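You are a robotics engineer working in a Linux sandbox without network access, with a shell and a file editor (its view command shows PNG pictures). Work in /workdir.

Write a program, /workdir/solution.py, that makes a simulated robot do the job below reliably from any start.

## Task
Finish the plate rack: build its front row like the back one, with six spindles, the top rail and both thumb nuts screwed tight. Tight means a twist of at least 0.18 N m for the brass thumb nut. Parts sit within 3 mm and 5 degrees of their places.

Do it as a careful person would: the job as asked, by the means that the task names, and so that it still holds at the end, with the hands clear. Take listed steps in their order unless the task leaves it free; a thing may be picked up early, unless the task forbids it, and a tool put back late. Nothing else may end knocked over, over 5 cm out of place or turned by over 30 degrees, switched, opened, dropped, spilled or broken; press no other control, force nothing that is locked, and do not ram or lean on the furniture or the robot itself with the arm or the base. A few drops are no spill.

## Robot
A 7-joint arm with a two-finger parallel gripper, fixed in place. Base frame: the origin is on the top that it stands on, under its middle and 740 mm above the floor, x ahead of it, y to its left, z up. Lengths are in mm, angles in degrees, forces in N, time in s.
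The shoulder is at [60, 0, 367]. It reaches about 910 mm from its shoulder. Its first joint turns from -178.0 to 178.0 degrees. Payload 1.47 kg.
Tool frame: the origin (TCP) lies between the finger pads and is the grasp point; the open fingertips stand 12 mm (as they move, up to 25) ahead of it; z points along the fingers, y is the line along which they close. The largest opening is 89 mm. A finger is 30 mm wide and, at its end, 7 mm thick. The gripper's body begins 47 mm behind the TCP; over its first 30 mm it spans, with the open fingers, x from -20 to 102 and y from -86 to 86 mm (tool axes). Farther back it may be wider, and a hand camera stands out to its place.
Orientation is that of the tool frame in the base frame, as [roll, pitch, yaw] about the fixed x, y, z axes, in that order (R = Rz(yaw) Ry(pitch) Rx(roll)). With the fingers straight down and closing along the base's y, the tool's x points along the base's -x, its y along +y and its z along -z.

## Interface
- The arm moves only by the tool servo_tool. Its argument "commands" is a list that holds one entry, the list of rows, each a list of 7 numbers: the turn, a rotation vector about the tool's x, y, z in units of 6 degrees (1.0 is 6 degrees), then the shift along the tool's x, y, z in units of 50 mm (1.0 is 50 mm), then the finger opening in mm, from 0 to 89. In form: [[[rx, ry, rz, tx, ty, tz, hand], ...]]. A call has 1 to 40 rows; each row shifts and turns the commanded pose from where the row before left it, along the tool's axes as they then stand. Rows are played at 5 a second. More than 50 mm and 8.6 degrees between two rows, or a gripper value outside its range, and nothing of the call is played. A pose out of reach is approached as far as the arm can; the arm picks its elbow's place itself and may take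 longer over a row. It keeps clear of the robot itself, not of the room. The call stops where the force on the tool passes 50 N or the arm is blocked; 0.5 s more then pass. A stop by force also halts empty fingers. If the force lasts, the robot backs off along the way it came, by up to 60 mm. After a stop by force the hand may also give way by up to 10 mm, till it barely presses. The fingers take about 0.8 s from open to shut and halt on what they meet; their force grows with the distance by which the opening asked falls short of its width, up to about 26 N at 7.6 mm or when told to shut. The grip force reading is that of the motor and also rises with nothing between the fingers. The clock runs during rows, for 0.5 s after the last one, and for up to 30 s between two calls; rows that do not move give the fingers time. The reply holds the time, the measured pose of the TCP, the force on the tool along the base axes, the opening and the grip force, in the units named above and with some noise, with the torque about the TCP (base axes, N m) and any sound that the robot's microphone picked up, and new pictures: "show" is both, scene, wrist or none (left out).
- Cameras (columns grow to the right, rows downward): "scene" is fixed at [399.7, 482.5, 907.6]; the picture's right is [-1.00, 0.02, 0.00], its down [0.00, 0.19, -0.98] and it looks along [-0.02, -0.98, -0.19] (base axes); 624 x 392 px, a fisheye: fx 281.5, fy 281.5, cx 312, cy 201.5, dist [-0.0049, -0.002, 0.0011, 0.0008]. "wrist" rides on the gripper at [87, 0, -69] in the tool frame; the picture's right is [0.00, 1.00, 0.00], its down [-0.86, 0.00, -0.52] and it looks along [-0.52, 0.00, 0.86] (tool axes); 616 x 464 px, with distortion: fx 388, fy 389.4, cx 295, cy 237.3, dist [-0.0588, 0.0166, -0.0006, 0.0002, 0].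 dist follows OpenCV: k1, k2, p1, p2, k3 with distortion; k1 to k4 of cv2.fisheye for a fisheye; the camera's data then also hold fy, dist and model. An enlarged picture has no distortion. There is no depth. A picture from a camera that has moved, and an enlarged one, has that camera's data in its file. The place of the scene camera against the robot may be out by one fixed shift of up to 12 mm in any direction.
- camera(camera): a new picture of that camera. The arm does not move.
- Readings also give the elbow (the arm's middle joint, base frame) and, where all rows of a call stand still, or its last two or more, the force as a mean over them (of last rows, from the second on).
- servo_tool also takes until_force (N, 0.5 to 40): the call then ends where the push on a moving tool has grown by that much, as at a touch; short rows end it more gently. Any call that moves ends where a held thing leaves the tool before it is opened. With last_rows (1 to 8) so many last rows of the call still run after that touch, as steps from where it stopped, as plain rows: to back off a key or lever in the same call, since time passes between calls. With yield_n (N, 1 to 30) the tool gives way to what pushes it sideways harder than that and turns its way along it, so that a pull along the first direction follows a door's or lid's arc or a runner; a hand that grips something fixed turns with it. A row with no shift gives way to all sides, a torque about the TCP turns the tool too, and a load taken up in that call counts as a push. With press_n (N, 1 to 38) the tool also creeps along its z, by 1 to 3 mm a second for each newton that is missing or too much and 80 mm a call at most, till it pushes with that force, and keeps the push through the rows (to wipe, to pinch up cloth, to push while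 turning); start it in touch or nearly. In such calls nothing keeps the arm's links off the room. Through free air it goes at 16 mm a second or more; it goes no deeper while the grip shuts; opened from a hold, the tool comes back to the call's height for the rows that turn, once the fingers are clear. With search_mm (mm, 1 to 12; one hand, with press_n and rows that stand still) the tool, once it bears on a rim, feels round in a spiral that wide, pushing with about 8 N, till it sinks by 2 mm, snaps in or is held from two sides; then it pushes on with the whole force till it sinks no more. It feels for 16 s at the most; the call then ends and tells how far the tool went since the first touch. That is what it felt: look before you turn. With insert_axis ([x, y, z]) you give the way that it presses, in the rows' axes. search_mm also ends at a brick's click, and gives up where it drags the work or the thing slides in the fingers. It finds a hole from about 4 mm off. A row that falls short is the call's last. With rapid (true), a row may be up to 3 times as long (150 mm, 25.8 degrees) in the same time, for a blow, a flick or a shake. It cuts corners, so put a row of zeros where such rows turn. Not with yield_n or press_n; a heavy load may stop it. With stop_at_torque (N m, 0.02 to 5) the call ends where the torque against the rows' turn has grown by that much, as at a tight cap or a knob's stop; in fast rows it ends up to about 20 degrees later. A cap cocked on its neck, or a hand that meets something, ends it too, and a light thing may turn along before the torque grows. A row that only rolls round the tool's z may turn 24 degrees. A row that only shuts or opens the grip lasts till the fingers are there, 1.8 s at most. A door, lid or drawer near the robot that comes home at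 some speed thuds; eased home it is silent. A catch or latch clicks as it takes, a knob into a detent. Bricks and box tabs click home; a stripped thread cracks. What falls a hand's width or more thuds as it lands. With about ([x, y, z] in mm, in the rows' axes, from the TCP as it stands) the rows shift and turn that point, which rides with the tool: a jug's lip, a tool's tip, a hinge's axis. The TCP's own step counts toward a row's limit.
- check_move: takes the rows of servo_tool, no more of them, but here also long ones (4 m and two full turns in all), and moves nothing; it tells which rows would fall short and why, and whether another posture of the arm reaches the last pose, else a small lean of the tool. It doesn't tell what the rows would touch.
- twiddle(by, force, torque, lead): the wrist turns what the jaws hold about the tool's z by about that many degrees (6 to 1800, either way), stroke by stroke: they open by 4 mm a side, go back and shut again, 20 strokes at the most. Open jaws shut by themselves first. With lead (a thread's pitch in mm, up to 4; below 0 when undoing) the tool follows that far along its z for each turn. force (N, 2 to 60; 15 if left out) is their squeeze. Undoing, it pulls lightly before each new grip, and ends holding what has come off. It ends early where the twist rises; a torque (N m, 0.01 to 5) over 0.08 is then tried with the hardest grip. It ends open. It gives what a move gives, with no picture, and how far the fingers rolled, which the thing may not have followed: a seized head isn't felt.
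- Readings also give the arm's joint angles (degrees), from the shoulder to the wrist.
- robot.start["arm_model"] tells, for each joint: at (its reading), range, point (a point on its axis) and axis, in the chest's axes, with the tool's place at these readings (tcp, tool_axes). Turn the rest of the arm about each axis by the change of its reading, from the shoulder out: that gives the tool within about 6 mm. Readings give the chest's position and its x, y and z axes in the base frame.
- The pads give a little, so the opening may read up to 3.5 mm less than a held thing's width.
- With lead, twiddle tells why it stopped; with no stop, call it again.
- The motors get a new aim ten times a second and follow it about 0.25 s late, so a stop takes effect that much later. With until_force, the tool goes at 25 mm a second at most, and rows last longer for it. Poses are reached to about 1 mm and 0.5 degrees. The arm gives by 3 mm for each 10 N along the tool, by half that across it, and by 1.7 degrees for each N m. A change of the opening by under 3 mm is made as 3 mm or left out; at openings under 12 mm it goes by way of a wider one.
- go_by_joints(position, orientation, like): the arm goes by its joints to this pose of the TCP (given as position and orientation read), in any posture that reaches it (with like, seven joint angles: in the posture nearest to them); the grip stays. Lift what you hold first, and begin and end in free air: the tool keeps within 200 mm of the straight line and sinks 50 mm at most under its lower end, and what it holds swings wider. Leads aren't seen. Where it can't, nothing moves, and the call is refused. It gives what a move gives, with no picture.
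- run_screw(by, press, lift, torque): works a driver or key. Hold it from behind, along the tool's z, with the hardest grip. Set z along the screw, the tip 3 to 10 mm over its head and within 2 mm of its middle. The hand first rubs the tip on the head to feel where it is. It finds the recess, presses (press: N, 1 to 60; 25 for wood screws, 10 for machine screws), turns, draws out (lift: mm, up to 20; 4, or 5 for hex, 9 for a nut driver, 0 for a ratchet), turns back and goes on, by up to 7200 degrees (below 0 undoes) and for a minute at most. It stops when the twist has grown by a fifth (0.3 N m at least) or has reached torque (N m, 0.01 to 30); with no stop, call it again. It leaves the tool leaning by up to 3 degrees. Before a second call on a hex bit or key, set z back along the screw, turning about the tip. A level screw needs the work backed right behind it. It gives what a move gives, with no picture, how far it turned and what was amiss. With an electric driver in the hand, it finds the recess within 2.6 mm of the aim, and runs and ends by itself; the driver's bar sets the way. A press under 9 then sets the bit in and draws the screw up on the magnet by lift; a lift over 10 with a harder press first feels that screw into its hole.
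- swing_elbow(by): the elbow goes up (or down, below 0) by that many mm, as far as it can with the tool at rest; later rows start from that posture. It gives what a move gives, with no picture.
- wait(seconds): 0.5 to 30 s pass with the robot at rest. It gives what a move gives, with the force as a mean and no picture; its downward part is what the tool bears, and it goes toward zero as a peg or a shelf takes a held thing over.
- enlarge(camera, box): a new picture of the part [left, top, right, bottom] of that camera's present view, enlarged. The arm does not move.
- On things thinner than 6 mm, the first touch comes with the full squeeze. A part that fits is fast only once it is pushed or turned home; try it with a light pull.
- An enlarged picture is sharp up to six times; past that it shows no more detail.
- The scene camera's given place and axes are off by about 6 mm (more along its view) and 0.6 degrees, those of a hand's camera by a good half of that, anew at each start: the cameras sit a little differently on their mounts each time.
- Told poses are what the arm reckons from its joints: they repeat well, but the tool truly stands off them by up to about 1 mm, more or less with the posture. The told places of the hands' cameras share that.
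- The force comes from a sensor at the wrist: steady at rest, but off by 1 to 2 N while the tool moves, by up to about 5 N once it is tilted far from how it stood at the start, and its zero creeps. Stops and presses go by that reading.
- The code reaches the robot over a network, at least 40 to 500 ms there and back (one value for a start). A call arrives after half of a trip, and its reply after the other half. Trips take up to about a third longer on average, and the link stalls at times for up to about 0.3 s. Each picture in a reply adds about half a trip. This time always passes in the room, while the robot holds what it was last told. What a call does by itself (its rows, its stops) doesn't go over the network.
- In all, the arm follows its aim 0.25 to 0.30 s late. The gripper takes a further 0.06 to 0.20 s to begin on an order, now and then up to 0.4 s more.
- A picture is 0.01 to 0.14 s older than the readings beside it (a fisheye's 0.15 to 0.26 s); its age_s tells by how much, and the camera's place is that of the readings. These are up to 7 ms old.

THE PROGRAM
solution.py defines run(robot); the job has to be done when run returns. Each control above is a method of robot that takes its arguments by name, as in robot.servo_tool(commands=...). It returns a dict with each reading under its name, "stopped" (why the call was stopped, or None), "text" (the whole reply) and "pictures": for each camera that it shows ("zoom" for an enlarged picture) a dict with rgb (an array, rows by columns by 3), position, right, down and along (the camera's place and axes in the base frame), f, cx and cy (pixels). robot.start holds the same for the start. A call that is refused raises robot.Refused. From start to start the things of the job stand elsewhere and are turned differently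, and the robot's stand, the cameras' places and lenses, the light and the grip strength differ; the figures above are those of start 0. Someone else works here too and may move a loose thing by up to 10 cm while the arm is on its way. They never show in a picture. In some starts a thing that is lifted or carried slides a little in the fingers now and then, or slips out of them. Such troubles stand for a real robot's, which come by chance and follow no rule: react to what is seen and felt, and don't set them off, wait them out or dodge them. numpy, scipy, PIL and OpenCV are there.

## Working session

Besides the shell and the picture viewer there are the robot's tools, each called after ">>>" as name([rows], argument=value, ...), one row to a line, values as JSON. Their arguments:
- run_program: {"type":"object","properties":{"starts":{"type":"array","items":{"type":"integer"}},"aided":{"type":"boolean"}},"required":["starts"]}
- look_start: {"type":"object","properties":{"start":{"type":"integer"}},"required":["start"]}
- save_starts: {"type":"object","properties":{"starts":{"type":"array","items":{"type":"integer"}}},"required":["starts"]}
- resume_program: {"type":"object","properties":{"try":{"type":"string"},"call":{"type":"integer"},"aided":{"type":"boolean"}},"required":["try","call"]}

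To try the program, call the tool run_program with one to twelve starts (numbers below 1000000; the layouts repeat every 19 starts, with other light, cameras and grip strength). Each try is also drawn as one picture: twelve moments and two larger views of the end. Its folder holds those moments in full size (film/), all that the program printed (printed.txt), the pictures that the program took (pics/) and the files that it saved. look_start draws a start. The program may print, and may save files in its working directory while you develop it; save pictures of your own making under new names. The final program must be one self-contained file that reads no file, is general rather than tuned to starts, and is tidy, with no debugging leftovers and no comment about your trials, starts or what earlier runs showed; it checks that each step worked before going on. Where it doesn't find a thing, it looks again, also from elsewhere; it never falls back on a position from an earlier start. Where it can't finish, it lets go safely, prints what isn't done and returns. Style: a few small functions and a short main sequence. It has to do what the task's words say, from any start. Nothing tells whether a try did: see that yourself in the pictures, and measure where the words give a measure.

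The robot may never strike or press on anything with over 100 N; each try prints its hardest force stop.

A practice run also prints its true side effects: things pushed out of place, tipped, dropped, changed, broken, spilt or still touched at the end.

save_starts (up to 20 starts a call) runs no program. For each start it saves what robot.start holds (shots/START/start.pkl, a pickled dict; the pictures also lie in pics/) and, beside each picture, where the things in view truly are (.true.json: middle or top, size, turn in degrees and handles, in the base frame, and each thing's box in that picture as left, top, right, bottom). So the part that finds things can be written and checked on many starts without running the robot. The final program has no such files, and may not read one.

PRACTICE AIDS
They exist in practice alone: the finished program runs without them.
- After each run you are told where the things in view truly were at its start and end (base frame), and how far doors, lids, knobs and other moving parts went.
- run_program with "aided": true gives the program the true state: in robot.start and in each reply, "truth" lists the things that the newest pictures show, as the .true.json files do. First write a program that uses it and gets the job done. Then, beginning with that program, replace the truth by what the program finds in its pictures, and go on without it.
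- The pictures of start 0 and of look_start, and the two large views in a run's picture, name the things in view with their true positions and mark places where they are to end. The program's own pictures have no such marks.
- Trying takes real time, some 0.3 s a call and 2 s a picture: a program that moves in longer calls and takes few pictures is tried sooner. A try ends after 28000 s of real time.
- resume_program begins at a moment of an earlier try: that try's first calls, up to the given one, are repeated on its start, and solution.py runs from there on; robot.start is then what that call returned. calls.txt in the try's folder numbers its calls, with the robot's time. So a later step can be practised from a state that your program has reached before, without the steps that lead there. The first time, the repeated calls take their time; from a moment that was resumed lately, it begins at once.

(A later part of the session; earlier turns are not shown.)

>>> run_program(starts=[140,141,142,143,144,145,146,147,148,149,150,151], aided=true)

```text
start 140: the program ran to its end; ended at 881 s after 375 calls; force stops 0; side effects: none; picture: runs/045_start140/film.png
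truly, at the start (base frame, mm): plate rack middle [360.0, 366.0, 111.0], turned -87.0 degrees; maple spindle middle [273.0, 601.0, 100.0], turned -87.0 degrees; maple spindle middle [342.0, 605.0, 100.0], turned -87.0 degrees; maple spindle middle [412.0, 609.0, 100.0], turned -87.0 degrees; maple spindle middle [297.0, 122.0, 100.0], turned -87.0 degrees; maple spindle middle [367.0, 126.0, 100.0], turned -87.0 degrees; maple spindle middle [437.0, 129.0, 100.0], turned -87.0 degrees; walnut top rail middle [205.0, 358.0, 33.0], turned -87.0 degrees; brass thumb nut middle [198.0, 598.0, 22.0], turned -87.0 degrees; brass thumb nut middle [222.0, 118.0, 22.0], turned -87.0 degrees; plate rack kit board middle [325.0, 364.0, 19.0], turned -87.0 degrees
truly, at the end (base frame, mm): plate rack middle [359.0, 365.0, 111.0], turned -87.0 degrees; maple spindle middle [296.0, 425.0, 104.0], turned -102.0 degrees; maple spindle middle [298.0, 383.0, 104.0], turned -101.0 degrees; maple spindle middle [294.0, 467.0, 104.0], turned -101.0 degrees; maple spindle middle [302.0, 299.0, 104.0], turned -72.0 degrees; maple spindle middle [300.0, 341.0, 104.0], turned -57.0 degrees; maple spindle middle [304.0, 257.0, 104.0], turned -57.0 degrees; walnut top rail middle [299.0, 362.0, 183.0], turned -87.0 degrees; brass thumb nut middle [292.0, 509.0, 200.0], turned -101.0 degrees; brass thumb nut middle [307.0, 215.0, 200.0], turned -73.0 degrees; plate rack kit board middle [325.0, 364.0, 19.0], turned -87.0 degrees
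The front row is built and both thumb nuts are tight.
end 375 880.8

start 141: the program ran to its end; ended at 964 s after 400 calls; force stops 0; side effects: none; picture: runs/045_start141/film.png
truly, at the start (base frame, mm): plate rack middle [350.0, 112.0, 111.0], turned -89.0 degrees; maple spindle middle [272.0, 351.0, 100.0], turned -89.0 degrees; maple spindle middle [342.0, 352.0, 100.0], turned -89.0 degrees; maple spindle middle [412.0, 353.0, 100.0], turned -89.0 degrees; maple spindle middle [279.0, -129.0, 100.0], turned -89.0 degrees; maple spindle middle [349.0, -128.0, 100.0], turned -89.0 degrees; maple spindle middle [419.0, -127.0, 100.0], turned -89.0 degrees; walnut top rail middle [195.0, 109.0, 33.0], turned -89.0 degrees; brass thumb nut middle [182.0, 330.0, 22.0], turned -5.0 degrees; brass thumb nut middle [204.0, -131.0, 22.0], turned -89.0 degrees; plate rack kit board middle [315.0, 111.0, 19.0], turned -89.0 degrees
truly, at the end (base frame, mm): plate rack middle [348.0, 111.0, 111.0], turned -89.0 degrees; maple spindle middle [287.0, 173.0, 104.0], turned -119.0 degrees; maple spindle middle [288.0, 131.0, 104.0], turned -103.0 degrees; maple spindle middle [286.0, 215.0, 104.0], turned -89.0 degrees; maple spindle middle [289.0, 47.0, 104.0], turned -29.0 degrees; maple spindle middle [288.0, 89.0, 104.0], turned -29.0 degrees; maple spindle middle [289.0, 5.0, 104.0], turned -30.0 degrees; walnut top rail middle [288.0, 110.0, 183.0], turned -89.0 degrees; brass thumb nut middle [286.0, 257.0, 200.0], turned -42.0 degrees; brass thumb nut middle [290.0, -37.0, 200.0], turned -60.0 degrees; plate rack kit board middle [315.0, 111.0, 19.0], turned -89.0 degrees
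The front row is built and both thumb nuts are tight.
end 400 963.8

start 142: the program ran to its end; ended at 923 s after 443 calls; force stops 0; side effects: none; picture: runs/045_start142/film.png
truly, at the start (base frame, mm): plate rack middle [430.0, -377.0, 111.0], turned -177.0 degrees; maple spindle middle [666.0, -291.0, 100.0], turned -177.0 degrees; maple spindle middle [670.0, -361.0, 100.0], turned -177.0 degrees; maple spindle middle [673.0, -431.0, 100.0], turned -177.0 degrees; maple spindle middle [187.0, -313.0, 100.0], turned -177.0 degrees; maple spindle middle [190.0, -383.0, 100.0], turned -177.0 degrees; maple spindle middle [193.0, -452.0, 100.0], turned -177.0 degrees; walnut top rail middle [423.0, -222.0, 33.0], turned -177.0 degrees; brass thumb nut middle [660.0, -202.0, 22.0], turned 35.0 degrees; brass thumb nut middle [183.0, -238.0, 22.0], turned -177.0 degrees; plate rack kit board middle [428.0, -342.0, 19.0], turned -177.0 degrees
truly, at the end (base frame, mm): plate rack middle [430.0, -375.0, 111.0], turned -178.0 degrees; maple spindle middle [490.0, -313.0, 104.0], turned 168.0 degrees; maple spindle middle [448.0, -314.0, 104.0], turned 152.0 degrees; maple spindle middle [532.0, -311.0, 104.0], turned -73.0 degrees; maple spindle middle [364.0, -318.0, 104.0], turned -147.0 degrees; maple spindle middle [406.0, -316.0, 104.0], turned -147.0 degrees; maple spindle middle [322.0, -320.0, 104.0], turned -147.0 degrees; walnut top rail middle [428.0, -315.0, 183.0], turned -177.0 degrees; brass thumb nut middle [574.0, -309.0, 200.0], turned 13.0 degrees; brass thumb nut middle [281.0, -321.0, 200.0], turned -153.0 degrees; plate rack kit board middle [428.0, -342.0, 19.0], turned -177.0 degrees
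Trouble: the spindle does not sit in its place.
Trouble: a spindle leaned in its hole.
The front row is built and both thumb nuts are tight.
end 443 922.5

start 143: the program ran to its end; ended at 1178 s after 553 calls; force stops 0; side effects: none; picture: runs/045_start143/film.png
truly, at the start (base frame, mm): plate rack middle [338.0, 427.0, 111.0], turned -87.0 degrees; maple spindle middle [252.0, 664.0, 100.0], turned -87.0 degrees; maple spindle middle [321.0, 667.0, 100.0], turned -87.0 degrees; maple spindle middle [391.0, 670.0, 100.0], turned -87.0 degrees; maple spindle middle [275.0, 184.0, 100.0], turned -87.0 degrees; maple spindle middle [344.0, 187.0, 100.0], turned -87.0 degrees; maple spindle middle [414.0, 191.0, 100.0], turned -87.0 degrees; walnut top rail middle [183.0, 420.0, 33.0], turned -87.0 degrees; brass thumb nut middle [186.0, 665.0, 22.0], turned -60.0 degrees; brass thumb nut middle [200.0, 180.0, 22.0], turned -87.0 degrees; plate rack kit board middle [303.0, 426.0, 19.0], turned -87.0 degrees
truly, at the end (base frame, mm): plate rack middle [339.0, 427.0, 111.0], turned -87.0 degrees; maple spindle middle [275.0, 487.0, 104.0], turned -117.0 degrees; maple spindle middle [277.0, 445.0, 104.0], turned -117.0 degrees; maple spindle middle [273.0, 529.0, 104.0], turned -118.0 degrees; maple spindle middle [282.0, 361.0, 104.0], turned -87.0 degrees; maple spindle middle [279.0, 403.0, 104.0], turned -73.0 degrees; maple spindle middle [284.0, 319.0, 104.0], turned -73.0 degrees; walnut top rail middle [279.0, 423.0, 183.0], turned -87.0 degrees; brass thumb nut middle [286.0, 277.0, 200.0], turned 93.0 degrees; brass thumb nut middle [271.0, 571.0, 200.0], turned -75.0 degrees; plate rack kit board middle [303.0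, 426.0, 19.0], turned -87.0 degrees
Trouble: the fingers are empty.
Trouble: the fingers are empty.
The front row is built and both thumb nuts are tight.
end 553 1177.3

start 144: the program ran to its end; ended at 1044 s after 534 calls; force stops 0; side effects: none; picture: runs/045_start144/film.png
truly, at the start (base frame, mm): plate rack middle [427.0, -369.0, 111.0], turned 178.0 degrees; maple spindle middle [664.0, -275.0, 100.0], turned -178.0 degrees; maple spindle middle [667.0, -345.0, 100.0], turned -178.0 degrees; maple spindle middle [669.0, -415.0, 100.0], turned -178.0 degrees; maple spindle middle [184.0, -291.0, 100.0], turned -178.0 degrees; maple spindle middle [187.0, -361.0, 100.0], turned -178.0 degrees; maple spindle middle [189.0, -431.0, 100.0], turned -178.0 degrees; walnut top rail middle [422.0, -203.0, 33.0], turned -178.0 degrees; brass thumb nut middle [662.0, -200.0, 22.0], turned -178.0 degrees; brass thumb nut middle [182.0, -216.0, 22.0], turned -178.0 degrees; plate rack kit board middle [426.0, -323.0, 19.0], turned -178.0 degrees
truly, at the end (base frame, mm): plate rack middle [427.0, -369.0, 111.0], turned 178.0 degrees; maple spindle middle [534.0, -312.0, 104.0], turned 164.0 degrees; maple spindle middle [492.0, -311.0, 104.0], turned 166.0 degrees; maple spindle middle [450.0, -309.0, 104.0], turned 150.0 degrees; maple spindle middle [366.0, -307.0, 104.0], turned -167.0 degrees; maple spindle middle [408.0, -308.0, 104.0], turned -152.0 degrees; maple spindle middle [324.0, -306.0, 104.0], turned -151.0 degrees; walnut top rail middle [429.0, -309.0, 183.0], turned 178.0 degrees; brass thumb nut middle [282.0, -304.0, 200.0], turned -152.0 degrees; brass thumb nut middle [576.0, -314.0, 200.0], turned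 -77.0 degrees; plate rack kit board middle [426.0, -323.0, 19.0], turned -178.0 degrees
Trouble: the fingers are empty.
Trouble: the fingers met something on their way to the thumb nut.
Trouble: the fingers are empty.
The front row is built and both thumb nuts are tight.
end 534 1043.8

start 145: the program ran to its end; ended at 1006 s after 371 calls; force stops 0; side effects: none; picture: runs/045_start145/film.png
truly, at the start (base frame, mm): plate rack middle [582.0, 87.0, 231.0], turned 87.0 degrees; maple spindle middle [644.0, -157.0, 220.0], turned 87.0 degrees; maple spindle middle [574.0, -153.0, 220.0], turned 87.0 degrees; maple spindle middle [504.0, -150.0, 220.0], turned 87.0 degrees; maple spindle middle [669.0, 322.0, 220.0], turned 87.0 degrees; maple spindle middle [599.0, 326.0, 220.0], turned 87.0 degrees; maple spindle middle [529.0, 330.0, 220.0], turned 87.0 degrees; walnut top rail middle [737.0, 79.0, 153.0], turned 87.0 degrees; brass thumb nut middle [710.0, -177.0, 142.0], turned 154.0 degrees; brass thumb nut middle [744.0, 319.0, 142.0], turned 87.0 degrees; plate rack kit board middle [617.0, 85.0, 139.0], turned 87.0 degrees
truly, at the end (base frame, mm): plate rack middle [582.0, 87.0, 231.0], turned 87.0 degrees; maple spindle middle [638.0, 21.0, 224.0], turned 132.0 degrees; maple spindle middle [640.0, 62.0, 224.0], turned 131.0 degrees; maple spindle middle [636.0, -22.0, 224.0], turned 72.0 degrees; maple spindle middle [645.0, 146.0, 224.0], turned 87.0 degrees; maple spindle middle [643.0, 104.0, 224.0], turned 87.0 degrees; maple spindle middle [647.0, 188.0, 224.0], turned 72.0 degrees; walnut top rail middle [642.0, 83.0, 303.0], turned 87.0 degrees; brass thumb nut middle [633.0, -63.0, 320.0], turned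 149.0 degrees; brass thumb nut middle [650.0, 230.0, 320.0], turned 96.0 degrees; plate rack kit board middle [617.0, 85.0, 139.0], turned 87.0 degrees
The front row is built and both thumb nuts are tight.
end 371 1004.9

start 146: the program ran to its end; ended at 961 s after 405 calls; force stops 0; side effects: none; picture: runs/045_start146/film.png
truly, at the start (base frame, mm): plate rack middle [589.0, 2.0, 111.0], turned -134.0 degrees; maple spindle middle [701.0, 227.0, 100.0], turned -134.0 degrees; maple spindle middle [751.0, 179.0, 100.0], turned -134.0 degrees; maple spindle middle [802.0, 130.0, 100.0], turned -134.0 degrees; maple spindle middle [369.0, -120.0, 100.0], turned -134.0 degrees; maple spindle middle [419.0, -168.0, 100.0], turned -134.0 degrees; maple spindle middle [470.0, -217.0, 100.0], turned -134.0 degrees; walnut top rail middle [477.0, 109.0, 33.0], turned -134.0 degrees; brass thumb nut middle [629.0, 288.0, 22.0], turned 123.0 degrees; brass thumb nut middle [315.0, -68.0, 22.0], turned -134.0 degrees
truly, at the end (base frame, mm): plate rack middle [589.0, 2.0, 111.0], turned -134.0 degrees; maple spindle middle [589.0, 89.0, 104.0], turned -148.0 degrees; maple spindle middle [560.0, 59.0, 104.0], turned -164.0 degrees; maple spindle middle [618.0, 119.0, 104.0], turned -44.0 degrees; maple spindle middle [502.0, -2.0, 104.0], turned -119.0 degrees; maple spindle middle [531.0, 28.0, 104.0], turned -103.0 degrees; maple spindle middle [473.0, -32.0, 104.0], turned -103.0 degrees; walnut top rail middle [546.0, 43.0, 183.0], turned -134.0 degrees; brass thumb nut middle [647.0, 150.0, 200.0], turned 102.0 degrees; brass thumb nut middle [444.0, -63.0, 200.0], turned -118.0 degrees; plate rack kit board middle [564.0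, 26.0, 19.0], turned -134.0 degrees
Trouble: the fingers are empty.
The front row is built and both thumb nuts are tight.
end 405 960.7

start 147: the program ran to its end; ended at 1517 s after 661 calls; force stops 0; side effects: none; picture: runs/045_start147/film.png
truly, at the start (base frame, mm): plate rack middle [467.0, -317.0, 111.0], turned -179.0 degrees; maple spindle middle [707.0, -240.0, 100.0], turned -179.0 degrees; maple spindle middle [707.0, -310.0, 100.0], turned -179.0 degrees; maple spindle middle [708.0, -379.0, 100.0], turned -179.0 degrees; maple spindle middle [227.0, -245.0, 100.0], turned -179.0 degrees; maple spindle middle [227.0, -315.0, 100.0], turned -179.0 degrees; maple spindle middle [228.0, -385.0, 100.0], turned -179.0 degrees; walnut top rail middle [466.0, -162.0, 33.0], turned -179.0 degrees; brass thumb nut middle [724.0, -155.0, 22.0], turned -76.0 degrees; brass thumb nut middle [226.0, -170.0, 22.0], turned -179.0 degrees; plate rack kit board middle [467.0, -282.0, 19.0], turned -179.0 degrees
truly, at the end (base frame, mm): plate rack middle [466.0, -316.0, 111.0], turned -179.0 degrees; maple spindle middle [529.0, -255.0, 104.0], turned 150.0 degrees; maple spindle middle [487.0, -256.0, 104.0], turned 151.0 degrees; maple spindle middle [571.0, -255.0, 104.0], turned -88.0 degrees; maple spindle middle [403.0, -257.0, 104.0], turned -168.0 degrees; maple spindle middle [445.0, -256.0, 104.0], turned -165.0 degrees; maple spindle middle [361.0, -257.0, 104.0], turned -127.0 degrees; walnut top rail middle [466.0, -256.0, 183.0], turned -179.0 degrees; brass thumb nut middle [613.0, -255.0, 200.0], turned -89.0 degrees; brass thumb nut middle [319.0, -258.0, 200.0], turned -150.0 degrees; plate rack kit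 board middle [467.0, -282.0, 19.0], turned -179.0 degrees
Trouble: the spindle does not sit in its place.
Trouble: the fingers are empty.
The front row is built and both thumb nuts are tight.
end 661 1515.7

start 148: the program ran to its end; ended at 1024 s after 365 calls; force stops 0; side effects: none; picture: runs/045_start148/film.png
truly, at the start (base frame, mm): plate rack middle [585.0, 88.0, 231.0], turned 87.0 degrees; maple spindle middle [646.0, -156.0, 220.0], turned 87.0 degrees; maple spindle middle [576.0, -152.0, 220.0], turned 87.0 degrees; maple spindle middle [506.0, -148.0, 220.0], turned 87.0 degrees; maple spindle middle [674.0, 323.0, 220.0], turned 87.0 degrees; maple spindle middle [604.0, 327.0, 220.0], turned 87.0 degrees; maple spindle middle [534.0, 331.0, 220.0], turned 87.0 degrees; walnut top rail middle [740.0, 79.0, 153.0], turned 87.0 degrees; brass thumb nut middle [721.0, -161.0, 142.0], turned 87.0 degrees; brass thumb nut middle [749.0, 319.0, 142.0], turned 87.0 degrees; cup hinge middle [380.0, -283.0, 142.0], turned 92.0 degrees; cup hinge middle [430.0, -285.0, 142.0], turned 85.0 degrees; cup hinge middle [328.0, -287.0, 142.0], turned 93.0 degrees; plate rack kit board middle [620.0, 86.0, 139.0], turned 87.0 degrees; cup hinge middle [381.0, -362.0, 142.0], turned 91.0 degrees; cup hinge middle [433.0, -358.0, 142.0], turned 88.0 degrees
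truly, at the end (base frame, mm): plate rack middle [585.0, 88.0, 231.0], turned 86.0 degrees; maple spindle middle [641.0, 21.0, 224.0], turned 131.0 degrees; maple spindle middle [644.0, 63.0, 224.0], turned 129.0 degrees; maple spindle middle [638.0, -21.0, 224.0], turned 72.0 degrees; maple spindle middle [649.0, 147.0, 224.0], turned 86.0 degrees; maple spindle middle [646.0, 105.0, 224.0], turned 86.0 degrees; maple spindle middle [651.0, 188.0, 224.0], turned 86.0 degrees; walnut top rail middle [645.0, 83.0, 303.0], turned 86.0 degrees; brass thumb nut middle [636.0, -63.0, 320.0], turned 85.0 degrees; brass thumb nut middle [654.0, 231.0, 320.0], turned 98.0 degrees; plate rack kit board middle [620.0, 86.0, 139.0], turned 87.0 degrees
The front row is built and both thumb nuts are tight.
end 365 1022.9

start 149: the program ran to its end; ended at 903 s after 426 calls; force stops 0; side effects: none; picture: runs/045_start149/film.png
truly, at the start (base frame, mm): plate rack middle [550.0, 68.0, 111.0], turned -135.0 degrees; maple spindle middle [665.0, 292.0, 100.0], turned -135.0 degrees; maple spindle middle [714.0, 243.0, 100.0], turned -135.0 degrees; maple spindle middle [764.0, 194.0, 100.0], turned -135.0 degrees; maple spindle middle [328.0, -50.0, 100.0], turned -135.0 degrees; maple spindle middle [378.0, -99.0, 100.0], turned -135.0 degrees; maple spindle middle [427.0, -148.0, 100.0], turned -135.0 degrees; walnut top rail middle [439.0, 177.0, 33.0], turned -135.0 degrees; brass thumb nut middle [611.0, 345.0, 22.0], turned -135.0 degrees; brass thumb nut middle [274.0, 3.0, 22.0], turned -135.0 degrees; plate rack kit board middle [525.0, 93.0, 19.0], turned -135.0 degrees
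truly, at the end (base frame, mm): plate rack middle [549.0, 68.0, 111.0], turned -134.0 degrees; maple spindle middle [550.0, 155.0, 104.0], turned -165.0 degrees; maple spindle middle [521.0, 125.0, 104.0], turned -164.0 degrees; maple spindle middle [579.0, 185.0, 104.0], turned -149.0 degrees; maple spindle middle [462.0, 65.0, 104.0], turned -119.0 degrees; maple spindle middle [491.0, 95.0, 104.0], turned -120.0 degrees; maple spindle middle [432.0, 35.0, 104.0], turned -119.0 degrees; walnut top rail middle [506.0, 111.0, 183.0], turned -134.0 degrees; brass thumb nut middle [609.0, 215.0, 200.0], turned -153.0 degrees; brass thumb nut middle [403.0, 5.0, 200.0], turned -108.0 degrees; plate rack kit board middle [525.0, 93.0, 19.0], turned -135.0 degrees
Trouble: the spindle does not sit in its place.
Trouble: the spindle does not sit in its place.
The front row is built and both thumb nuts are tight.
end 426 903.0

start 150: the program ran to its end; ended at 917 s after 376 calls; force stops 0; side effects: none; picture: runs/045_start150/film.png
truly, at the start (base frame, mm): plate rack middle [414.0, 417.0, 111.0], turned -89.0 degrees; maple spindle middle [335.0, 656.0, 100.0], turned -89.0 degrees; maple spindle middle [405.0, 657.0, 100.0], turned -89.0 degrees; maple spindle middle [475.0, 658.0, 100.0], turned -89.0 degrees; maple spindle middle [343.0, 176.0, 100.0], turned -89.0 degrees; maple spindle middle [413.0, 177.0, 100.0], turned -89.0 degrees; maple spindle middle [483.0, 178.0, 100.0], turned -89.0 degrees; walnut top rail middle [259.0, 415.0, 33.0], turned -89.0 degrees; brass thumb nut middle [276.0, 636.0, 22.0], turned 37.0 degrees; brass thumb nut middle [268.0, 175.0, 22.0], turned -89.0 degrees; plate rack kit board middle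 [379.0, 417.0, 19.0], turned -89.0 degrees
truly, at the end (base frame, mm): plate rack middle [413.0, 417.0, 111.0], turned -89.0 degrees; maple spindle middle [352.0, 479.0, 104.0], turned -103.0 degrees; maple spindle middle [353.0, 437.0, 104.0], turned -13.0 degrees; maple spindle middle [352.0, 521.0, 104.0], turned -119.0 degrees; maple spindle middle [354.0, 353.0, 104.0], turned -74.0 degrees; maple spindle middle [354.0, 395.0, 104.0], turned -74.0 degrees; maple spindle middle [355.0, 311.0, 104.0], turned -59.0 degrees; walnut top rail middle [353.0, 415.0, 183.0], turned -89.0 degrees; brass thumb nut middle [351.0, 563.0, 200.0], turned 17.0 degrees; brass thumb nut middle [356.0, 269.0, 200.0], turned -90.0 degrees; plate rack kit board middle [379.0, 417.0, 19.0], turned -89.0 degrees
The front row is built and both thumb nuts are tight.
end 376 916.9

start 151: the program ran to its end; ended at 1306 s after 799 calls; force stops 0; side effects: none; picture: runs/045_start151/film.png
truly, at the start (base frame, mm): plate rack middle [344.0, 158.0, 111.0], turned -89.0 degrees; maple spindle middle [267.0, 397.0, 100.0], turned -89.0 degrees; maple spindle middle [337.0, 398.0, 100.0], turned -89.0 degrees; maple spindle middle [407.0, 399.0, 100.0], turned -89.0 degrees; maple spindle middle [271.0, -83.0, 100.0], turned -89.0 degrees; maple spindle middle [341.0, -82.0, 100.0], turned -89.0 degrees; maple spindle middle [411.0, -81.0, 100.0], turned -89.0 degrees; walnut top rail middle [189.0, 157.0, 33.0], turned -89.0 degrees; brass thumb nut middle [198.0, 412.0, 22.0], turned 54.0 degrees; brass thumb nut middle [196.0, -83.0, 22.0], turned -89.0 degrees; plate rack kit board middle [309.0, 158.0, 19.0], turned -89.0 degrees; cup hinge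 middle [520.0, 535.0, 22.0], turned -95.0 degrees; cup hinge middle [570.0, 533.0, 22.0], turned -88.0 degrees; cup hinge middle [517.0, 608.0, 22.0], turned -92.0 degrees; cup hinge middle [622.0, 537.0, 22.0], turned -87.0 degrees; cup hinge middle [569.0, 611.0, 22.0], turned -89.0 degrees
truly, at the end (base frame, mm): plate rack middle [340.0, 156.0, 111.0], turned -90.0 degrees; maple spindle middle [280.0, 219.0, 104.0], turned -104.0 degrees; maple spindle middle [280.0, 177.0, 104.0], turned -104.0 degrees; maple spindle middle [279.0, 261.0, 104.0], turned -90.0 degrees; maple spindle middle [281.0, 51.0, 104.0], turned -11.0 degrees; maple spindle middle [280.0, 135.0, 104.0], turned -44.0 degrees; maple spindle middle [281.0, 93.0, 104.0], turned -44.0 degrees; walnut top rail middle [280.0, 156.0, 183.0], turned -90.0 degrees; brass thumb nut middle [279.0, 303.0, 200.0], turned 25.0 degrees; brass thumb nut middle [281.0, 9.0, 200.0], turned -61.0 degrees; plate rack kit board middle [309.0, 158.0, 19.0], turned -89.0 degrees
Trouble: the spindles' holders were not found.
Trouble: the fingers met something on their way to the top rail.
Trouble: the fingers met something on their way to the top rail.
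Trouble: the thumb nut is not where it was.
The front row is built and both thumb nuts are tight.
end 799 1306.0
```

```bash
cd /workdir; for s in 142 143 144 146 147 149 151; do echo "== $s"; grep -E "TROUBLE|EXC|standing|HOLE|regrasp |fallen|search|heard|HIGH" runs/045_start$s/log.txt | grep -v "standing 0.[4-9].*tilt 0" | cut -c1-250; done
```

```text
== 142
[32 50s] HOLE free
[74 99s] HOLE free
[115 146s] HOLE free
[153 188s] HOLE free
[186 228s] HOLE free
[222 269s] HOLE free
[253 303s] TROUBLE the spindle does not sit in its place [108. -65. 226.] [('rail', [-2.0, -154.0, 20.0], 0, 0), ('nut', [-239.0, -162.0, 9.0], -148, 0), ('nut', [239.0, -150.0, 9.0], 0, 0)]
[269 322s] standing 0.56 [ 4.5 -4.1 -0.1] true-seen [ 1.2 -0.2  0.6] tilt 2
[287 344s] standing 0.56 [ 4.8 -4.7 -0.1] true-seen [1.3 0.5 0.7] tilt 2
[299 364s] TROUBLE a spindle leaned in its hole [108. -60. 160.] [('rail', [-1.0, -154.0, 20.0], 0, 0), ('nut', [-239.0, -162.0, 9.0], -148, 0), ('nut', [239.0, -150.0, 9.0], 0, 0)]
== 143
[29 51s] HOLE free
[71 105s] HOLE free
[106 149s] HOLE free
[137 187s] HOLE free
[169 228s] HOLE free
[207 277s] HOLE free
[300 415s] TROUBLE the fingers are empty [-222. -152.  181.] [('rail', [-0.0, -60.0, 170.0], 0, 0), ('nut', [-236.0, -184.0, 9.0], -50, 180), ('nut', [241.0, -150.0, 9.0], 0, 0)]
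[322 444s] search thumb nut [-222. -152.    0.] 4 [[-234.0, -184.0, 9.0], [-234.0, -184.0, 2.0], [-234.0, -184.0, -5.0], [-236.0, -183.0, 17.0]]
[335 463s] fallen thumb nut 0.78 0.81 tilt 178.5 true-seen [0.4 0.6 0.4] tilt 180
[336 468s] regrasp options 306 202
[337 468s] regrasp 9.2 8.2 4.5 leans [45, -45] tip at [-9.2 -0.   5.6] rest [247.7   2.5  36. ] 90 [42. 57. 17.]
[363 536s] search thumb nut [248.   2.   0.] 4 [[240.0, -150.0, 9.0], [241.0, -147.0, 17.0], [242.0, -153.0, 2.0], [242.0, -156.0, -5.0]]
[376 555s] fallen thumb nut 0.74 0.29 tilt 87.6 true-seen [-0.2  0.3 -1.4] tilt 90
[377 560s] regrasp options 207 9
[378 560s] regrasp 12.3 6.5 2.6 leans [-15, 57] tip at [ 7.3  0.  18.7] rest [-248.2 -152.6    1.9] 15 [-96.  47. 140.]
[383 578s] TROUBLE the fingers are empty [232. -20. 128.] [('rail', [1.0, -59.0, 170.0], 0, 0), ('nut', [241.0, -3.0, 35.0], 110, 56), ('nut', [241.0, -150.0, 9.0], 0, 0)]
[446 840s] search thumb nut [ 240. -150.    0.] 4 [[241.0, -3.0, 33.0], [243.0, -2.0, 25.0], [245.0, 1.0, 17.0], [503.0, -32.0, 25.0]]
[459 858s] fallen thumb nut 0.86 0.41 tilt 42.8 true-seen [-0.1  0.5 -0.6] tilt 44
[460 862s] regrasp options 260 360
[461 862s] regrasp 2.2 2.0 1.7 leans [0, -42] tip at [-11.5   0.   12.7] rest [ 140.4 -150.3    0. ] 0 [-33.  55. -13.]
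[484 922s] search thumb nut [ 140. -150.    0.] 4 [[139.0, -149.0, 17.0], [140.0, -150.0, 9.0], [142.0, -150.0, 2.0], [139.0, -149.0, 25.0]]
[497 941s] fallen thumb nut 0.89 0.89 tilt 1.6 true-seen [-0.4  0.1 -0.5] tilt 0
== 144
[34 53s] HOLE free
[73 100s] HOLE free
[113 146s] HOLE free
[146 184s] HOLE free
[186 231s] HOLE free
[221 272s] HOLE free
[317 405s]   ! servo_tool ['play', 'move', 'put_on_top'] stopped in row 10: the held thing left the tool; the commanded pose is now the measured on {'heard': 'thud'} [622.1, -266.9, 259.1] 0.0 
[317 405s] TROUBLE the fingers are empty [-192. -109.  245.] [('rail', [-1.0, -59.0, 169.0], 0, 0), ('nut', [-265.0, -154.0, 10.0], 79, 13), ('nut', [250.0, -145.0, 8.0], 4, 0)]
[338 430s] search thumb nut [-192. -109.    0.] 4 [[-267.0, -153.0, 17.0], [-267.0, -153.0, 9.0], [-267.0, -153.0, 2.0], [-267.0, -152.0, 25.0]]
[351 449s] fallen thumb nut 0.8 0.82 tilt 4.6 true-seen [ 0.3 -0.  -1.3] tilt 0
[362 467s] TROUBLE the fingers met something on their way to the thumb nut [-254. -156.   39.] [('rail', [-1.0, -59.0, 169.0], 0, 0), ('nut', [-267.0, -153.0, 8.0], 79, 0), ('nut', [250.0, -145.0, 8.0], 4, 0)]
[420 720s] search thumb nut [ 251. -144.    0.] 4 [[148.0, 58.0, 186.0], [145.0, 44.0, 196.0]]
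[434 740s] search thumb nut [-215.  -76.    0.] 4 [[-266.0, -149.0, 25.0], [-147.0, 59.0, 196.0], [-266.0, -149.0, 17.0], [-145.0, -60.0, 186.0]]
[448 759s] fallen thumb nut 0.79 0.78 tilt 2.2 true-seen [ 0.9 -0.3 -0.6] tilt 0
[461 781s] TROUBLE the fingers are empty [-253. -157.   93.] [('rail', [-1.0, -59.0, 169.0], 0, 0), ('nut', [-268.0, -154.0, 8.0], 77, 0), ('nut', [-147.0, -60.0, 186.0], 105, 0)]
[480 806s] search thumb nut [-253. -157.    0.] 4 [[-266.0, -153.0, 9.0], [-268.0, -153.0, 17.0], [-268.0, -153.0, 25.0], [-266.0, -153.0, 2.0]]
[494 826s] fallen thumb nut 0.74 0.69 tilt 5.9 true-seen [ 0.4  0.3 -0.9] tilt 0
== 146
[32 54s] HOLE free
[70 104s] HOLE free
[104 146s] HOLE free
[134 186s] HOLE free
[165 228s] HOLE free
[200 273s] HOLE free
[285 403s] TROUBLE the fingers are empty [-234. -169.   27.] [('rail', [1.0, -60.0, 168.0], 0, 0), ('nut', [-175.0, -135.0, 7.0], -99, 0), ('nut', [241.0, -149.0, 7.0], 0, 0)]
[304 430s] search thumb nut [-234. -169.    0.] 4 [[-177.0, -135.0, 17.0], [-176.0, -134.0, 9.0], [-174.0, -134.0, 2.0], [-179.0, -135.0, 25.0]]
[317 448s] fallen thumb nut 0.65 0.65 tilt 1.9 true-seen [-0.5 -0.3 -1.6] tilt 0
== 147
[31 63s] HOLE free
[68 122s] TROUBLE the spindle does not sit in its place [-21. -58. 226.] [('rail', [-1.0, -155.0, 19.0], 0, 0), ('nut', [-258.0, -158.0, 8.0], 103, 0), ('nut', [239.0, -150.0, 8.0], 0, 0)]
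[88 152s] standing 0.53 [-0.4 -6.3 -0.1] true-seen [ 0.8 -0.2  0.5] tilt 2
[89 155s] HOLE free
[125 214s] HOLE free
[169 282s] HOLE free
[204 340s] HOLE free
[239 396s] HOLE free
[376 639s] TROUBLE the fingers are empty [ 91. -73. 162.] [('spindle', [155.0, -25.0, 28.0], 123, 90), ('rail', [-1.0, -155.0, 19.0], 0, 0), ('nut', [-258.0, -159.0, 8.0], 103, 0), ('nut', [239.0, -150.0, 8.0], 0, 0)]
[395 670s] standing 0.21 [ 0.1 -0.3 -0. ] true-seen [42.3  0.8  0.4] tilt 0
[395 670s] HOLE filled
[409 695s] search spindle [ 91. -74.   0.] 4 [[155.0, -26.0, 28.0], [155.0, -26.0, 28.0], [155.0, -26.0, 28.0], [155.0, -26.0, 28.0]]
[425 722s] fallen spindle 0.56 0.18 tilt 89.8 true-seen [ 0.1 -0.6 -0.7] tilt 90
[426 728s] regrasp options 433 1200
[427 728s] regrasp 1.0 0.7 0.7 leans [-30, 60] tip at [  8.    0.  123.9] rest [-240.3   65.4   -0. ] 0 [-74.  60. 118.]
[454 801s] search spindle [-240.   65.    0.] 4 [[-240.0, 73.0, 86.0], [-434.0, 116.0, -5.0], [-346.0, 19.0, 4.0], [-348.0, -58.0, 2.0]]
[467 827s] fallen spindle 0.61 0.29 tilt 5.7 true-seen [ 0.3 -0.2 -0.1] tilt 174
[483 857s] HIGH ROUTE
[544 949s] standing 0.59 [-0.6 -0.7  0. ] true-seen [ 0.3 -0.1  0.4] tilt 180
== 149
[29 58s] HOLE free
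[69 108s] HOLE free
[107 154s] HOLE free
[145 200s] TROUBLE the spindle does not sit in its place [-104.  -60.  226.] [('rail', [0.0, -155.0, 19.0], 0, 0), ('nut', [-240.0, -150.0, 8.0], 0, 0), ('nut', [240.0, -151.0, 8.0], 0, 0)]
[162 221s] standing 0.53 [ 6.   2.9 -0.1] true-seen [-0.2 -0.1  0.1] tilt 2
[163 223s] HOLE free
[202 271s] TROUBLE the spindle does not sit in its place [ 25. -63. 227.] [('rail', [0.0, -155.0, 19.0], 0, 0), ('nut', [-240.0, -150.0, 8.0], 0, 0), ('nut', [240.0, -150.0, 8.0], 0, 0)]
[220 293s] standing 0.55 [ 6.4  0.2 -0.1] true-seen [-0.2  0.4  0.1] tilt 2
[221 295s] HOLE free
[256 339s] HOLE free
== 151
[30 47s] TROUBLE the spindles' holders were not found [148.  21. 338.] [('rail', [-3.0, -154.0, 23.0], -1, 0), ('nut', [-258.0, -138.0, 12.0], 142, 0), ('nut', [237.0, -154.0, 12.0], -1, 0)]
[47 72s] HOLE free
[86 117s] HOLE free
[120 154s] HOLE free
[154 192s] HOLE free
[194 238s] HOLE free
[234 283s] HOLE free
[327 395s] TROUBLE the fingers met something on their way to the top rail [ -51. -156.   63.] [('rail', [-4.0, -155.0, 23.0], -1, 0), ('nut', [-258.0, -138.0, 12.0], 142, 0), ('nut', [237.0, -154.0, 12.0], -1, 0)]
[344 417s] search top rail [  -2. -155.    0.] 4 [[-4.0, -153.0, 33.0], [-2.0, -155.0, 25.0], [-2.0, -157.0, 17.0], [-4.0, -158.0, 9.0]]
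[356 437s] fallen top rail 0.7 0.68 tilt 1.2 true-seen [ 0.2 -0.3  1.2] tilt 0
[370 456s] TROUBLE the fingers met something on their way to the top rail [ -55. -155.   52.] [('rail', [-4.0, -155.0, 23.0], -1, 0), ('nut', [-258.0, -138.0, 12.0], 142, 0), ('nut', [236.0, -155.0, 12.0], -1, 0)]
[388 478s] search top rail [  -4. -155.    0.] 4 [[-4.0, -154.0, 33.0], [-2.0, -155.0, 25.0], [-2.0, -157.0, 17.0], [55.0, -157.0, 17.0]]
[400 500s] fallen top rail 0.7 0.69 tilt 0.3 true-seen [0.5 0.1 1.5] tilt 0
[528 660s] TROUBLE the thumb nut is not where it was [-261. -136.   91.] [('rail', [-0.0, -60.0, 173.0], -1, 0), ('nut', [-194.0, -159.0, 12.0], 144, 0), ('nut', [236.0, -154.0, 12.0], -1, 0)]
[545 681s] search thumb nut [-258. -139.    0.] 4 [[-194.0, -157.0, 17.0], [-193.0, -159.0, 9.0], [-196.0, -157.0, 25.0], [-191.0, -159.0, 2.0]]
[559 699s] fallen thumb nut 0.78 0.78 tilt 1.7 true-seen [ 0.4 -0.   1. ] tilt 0
```

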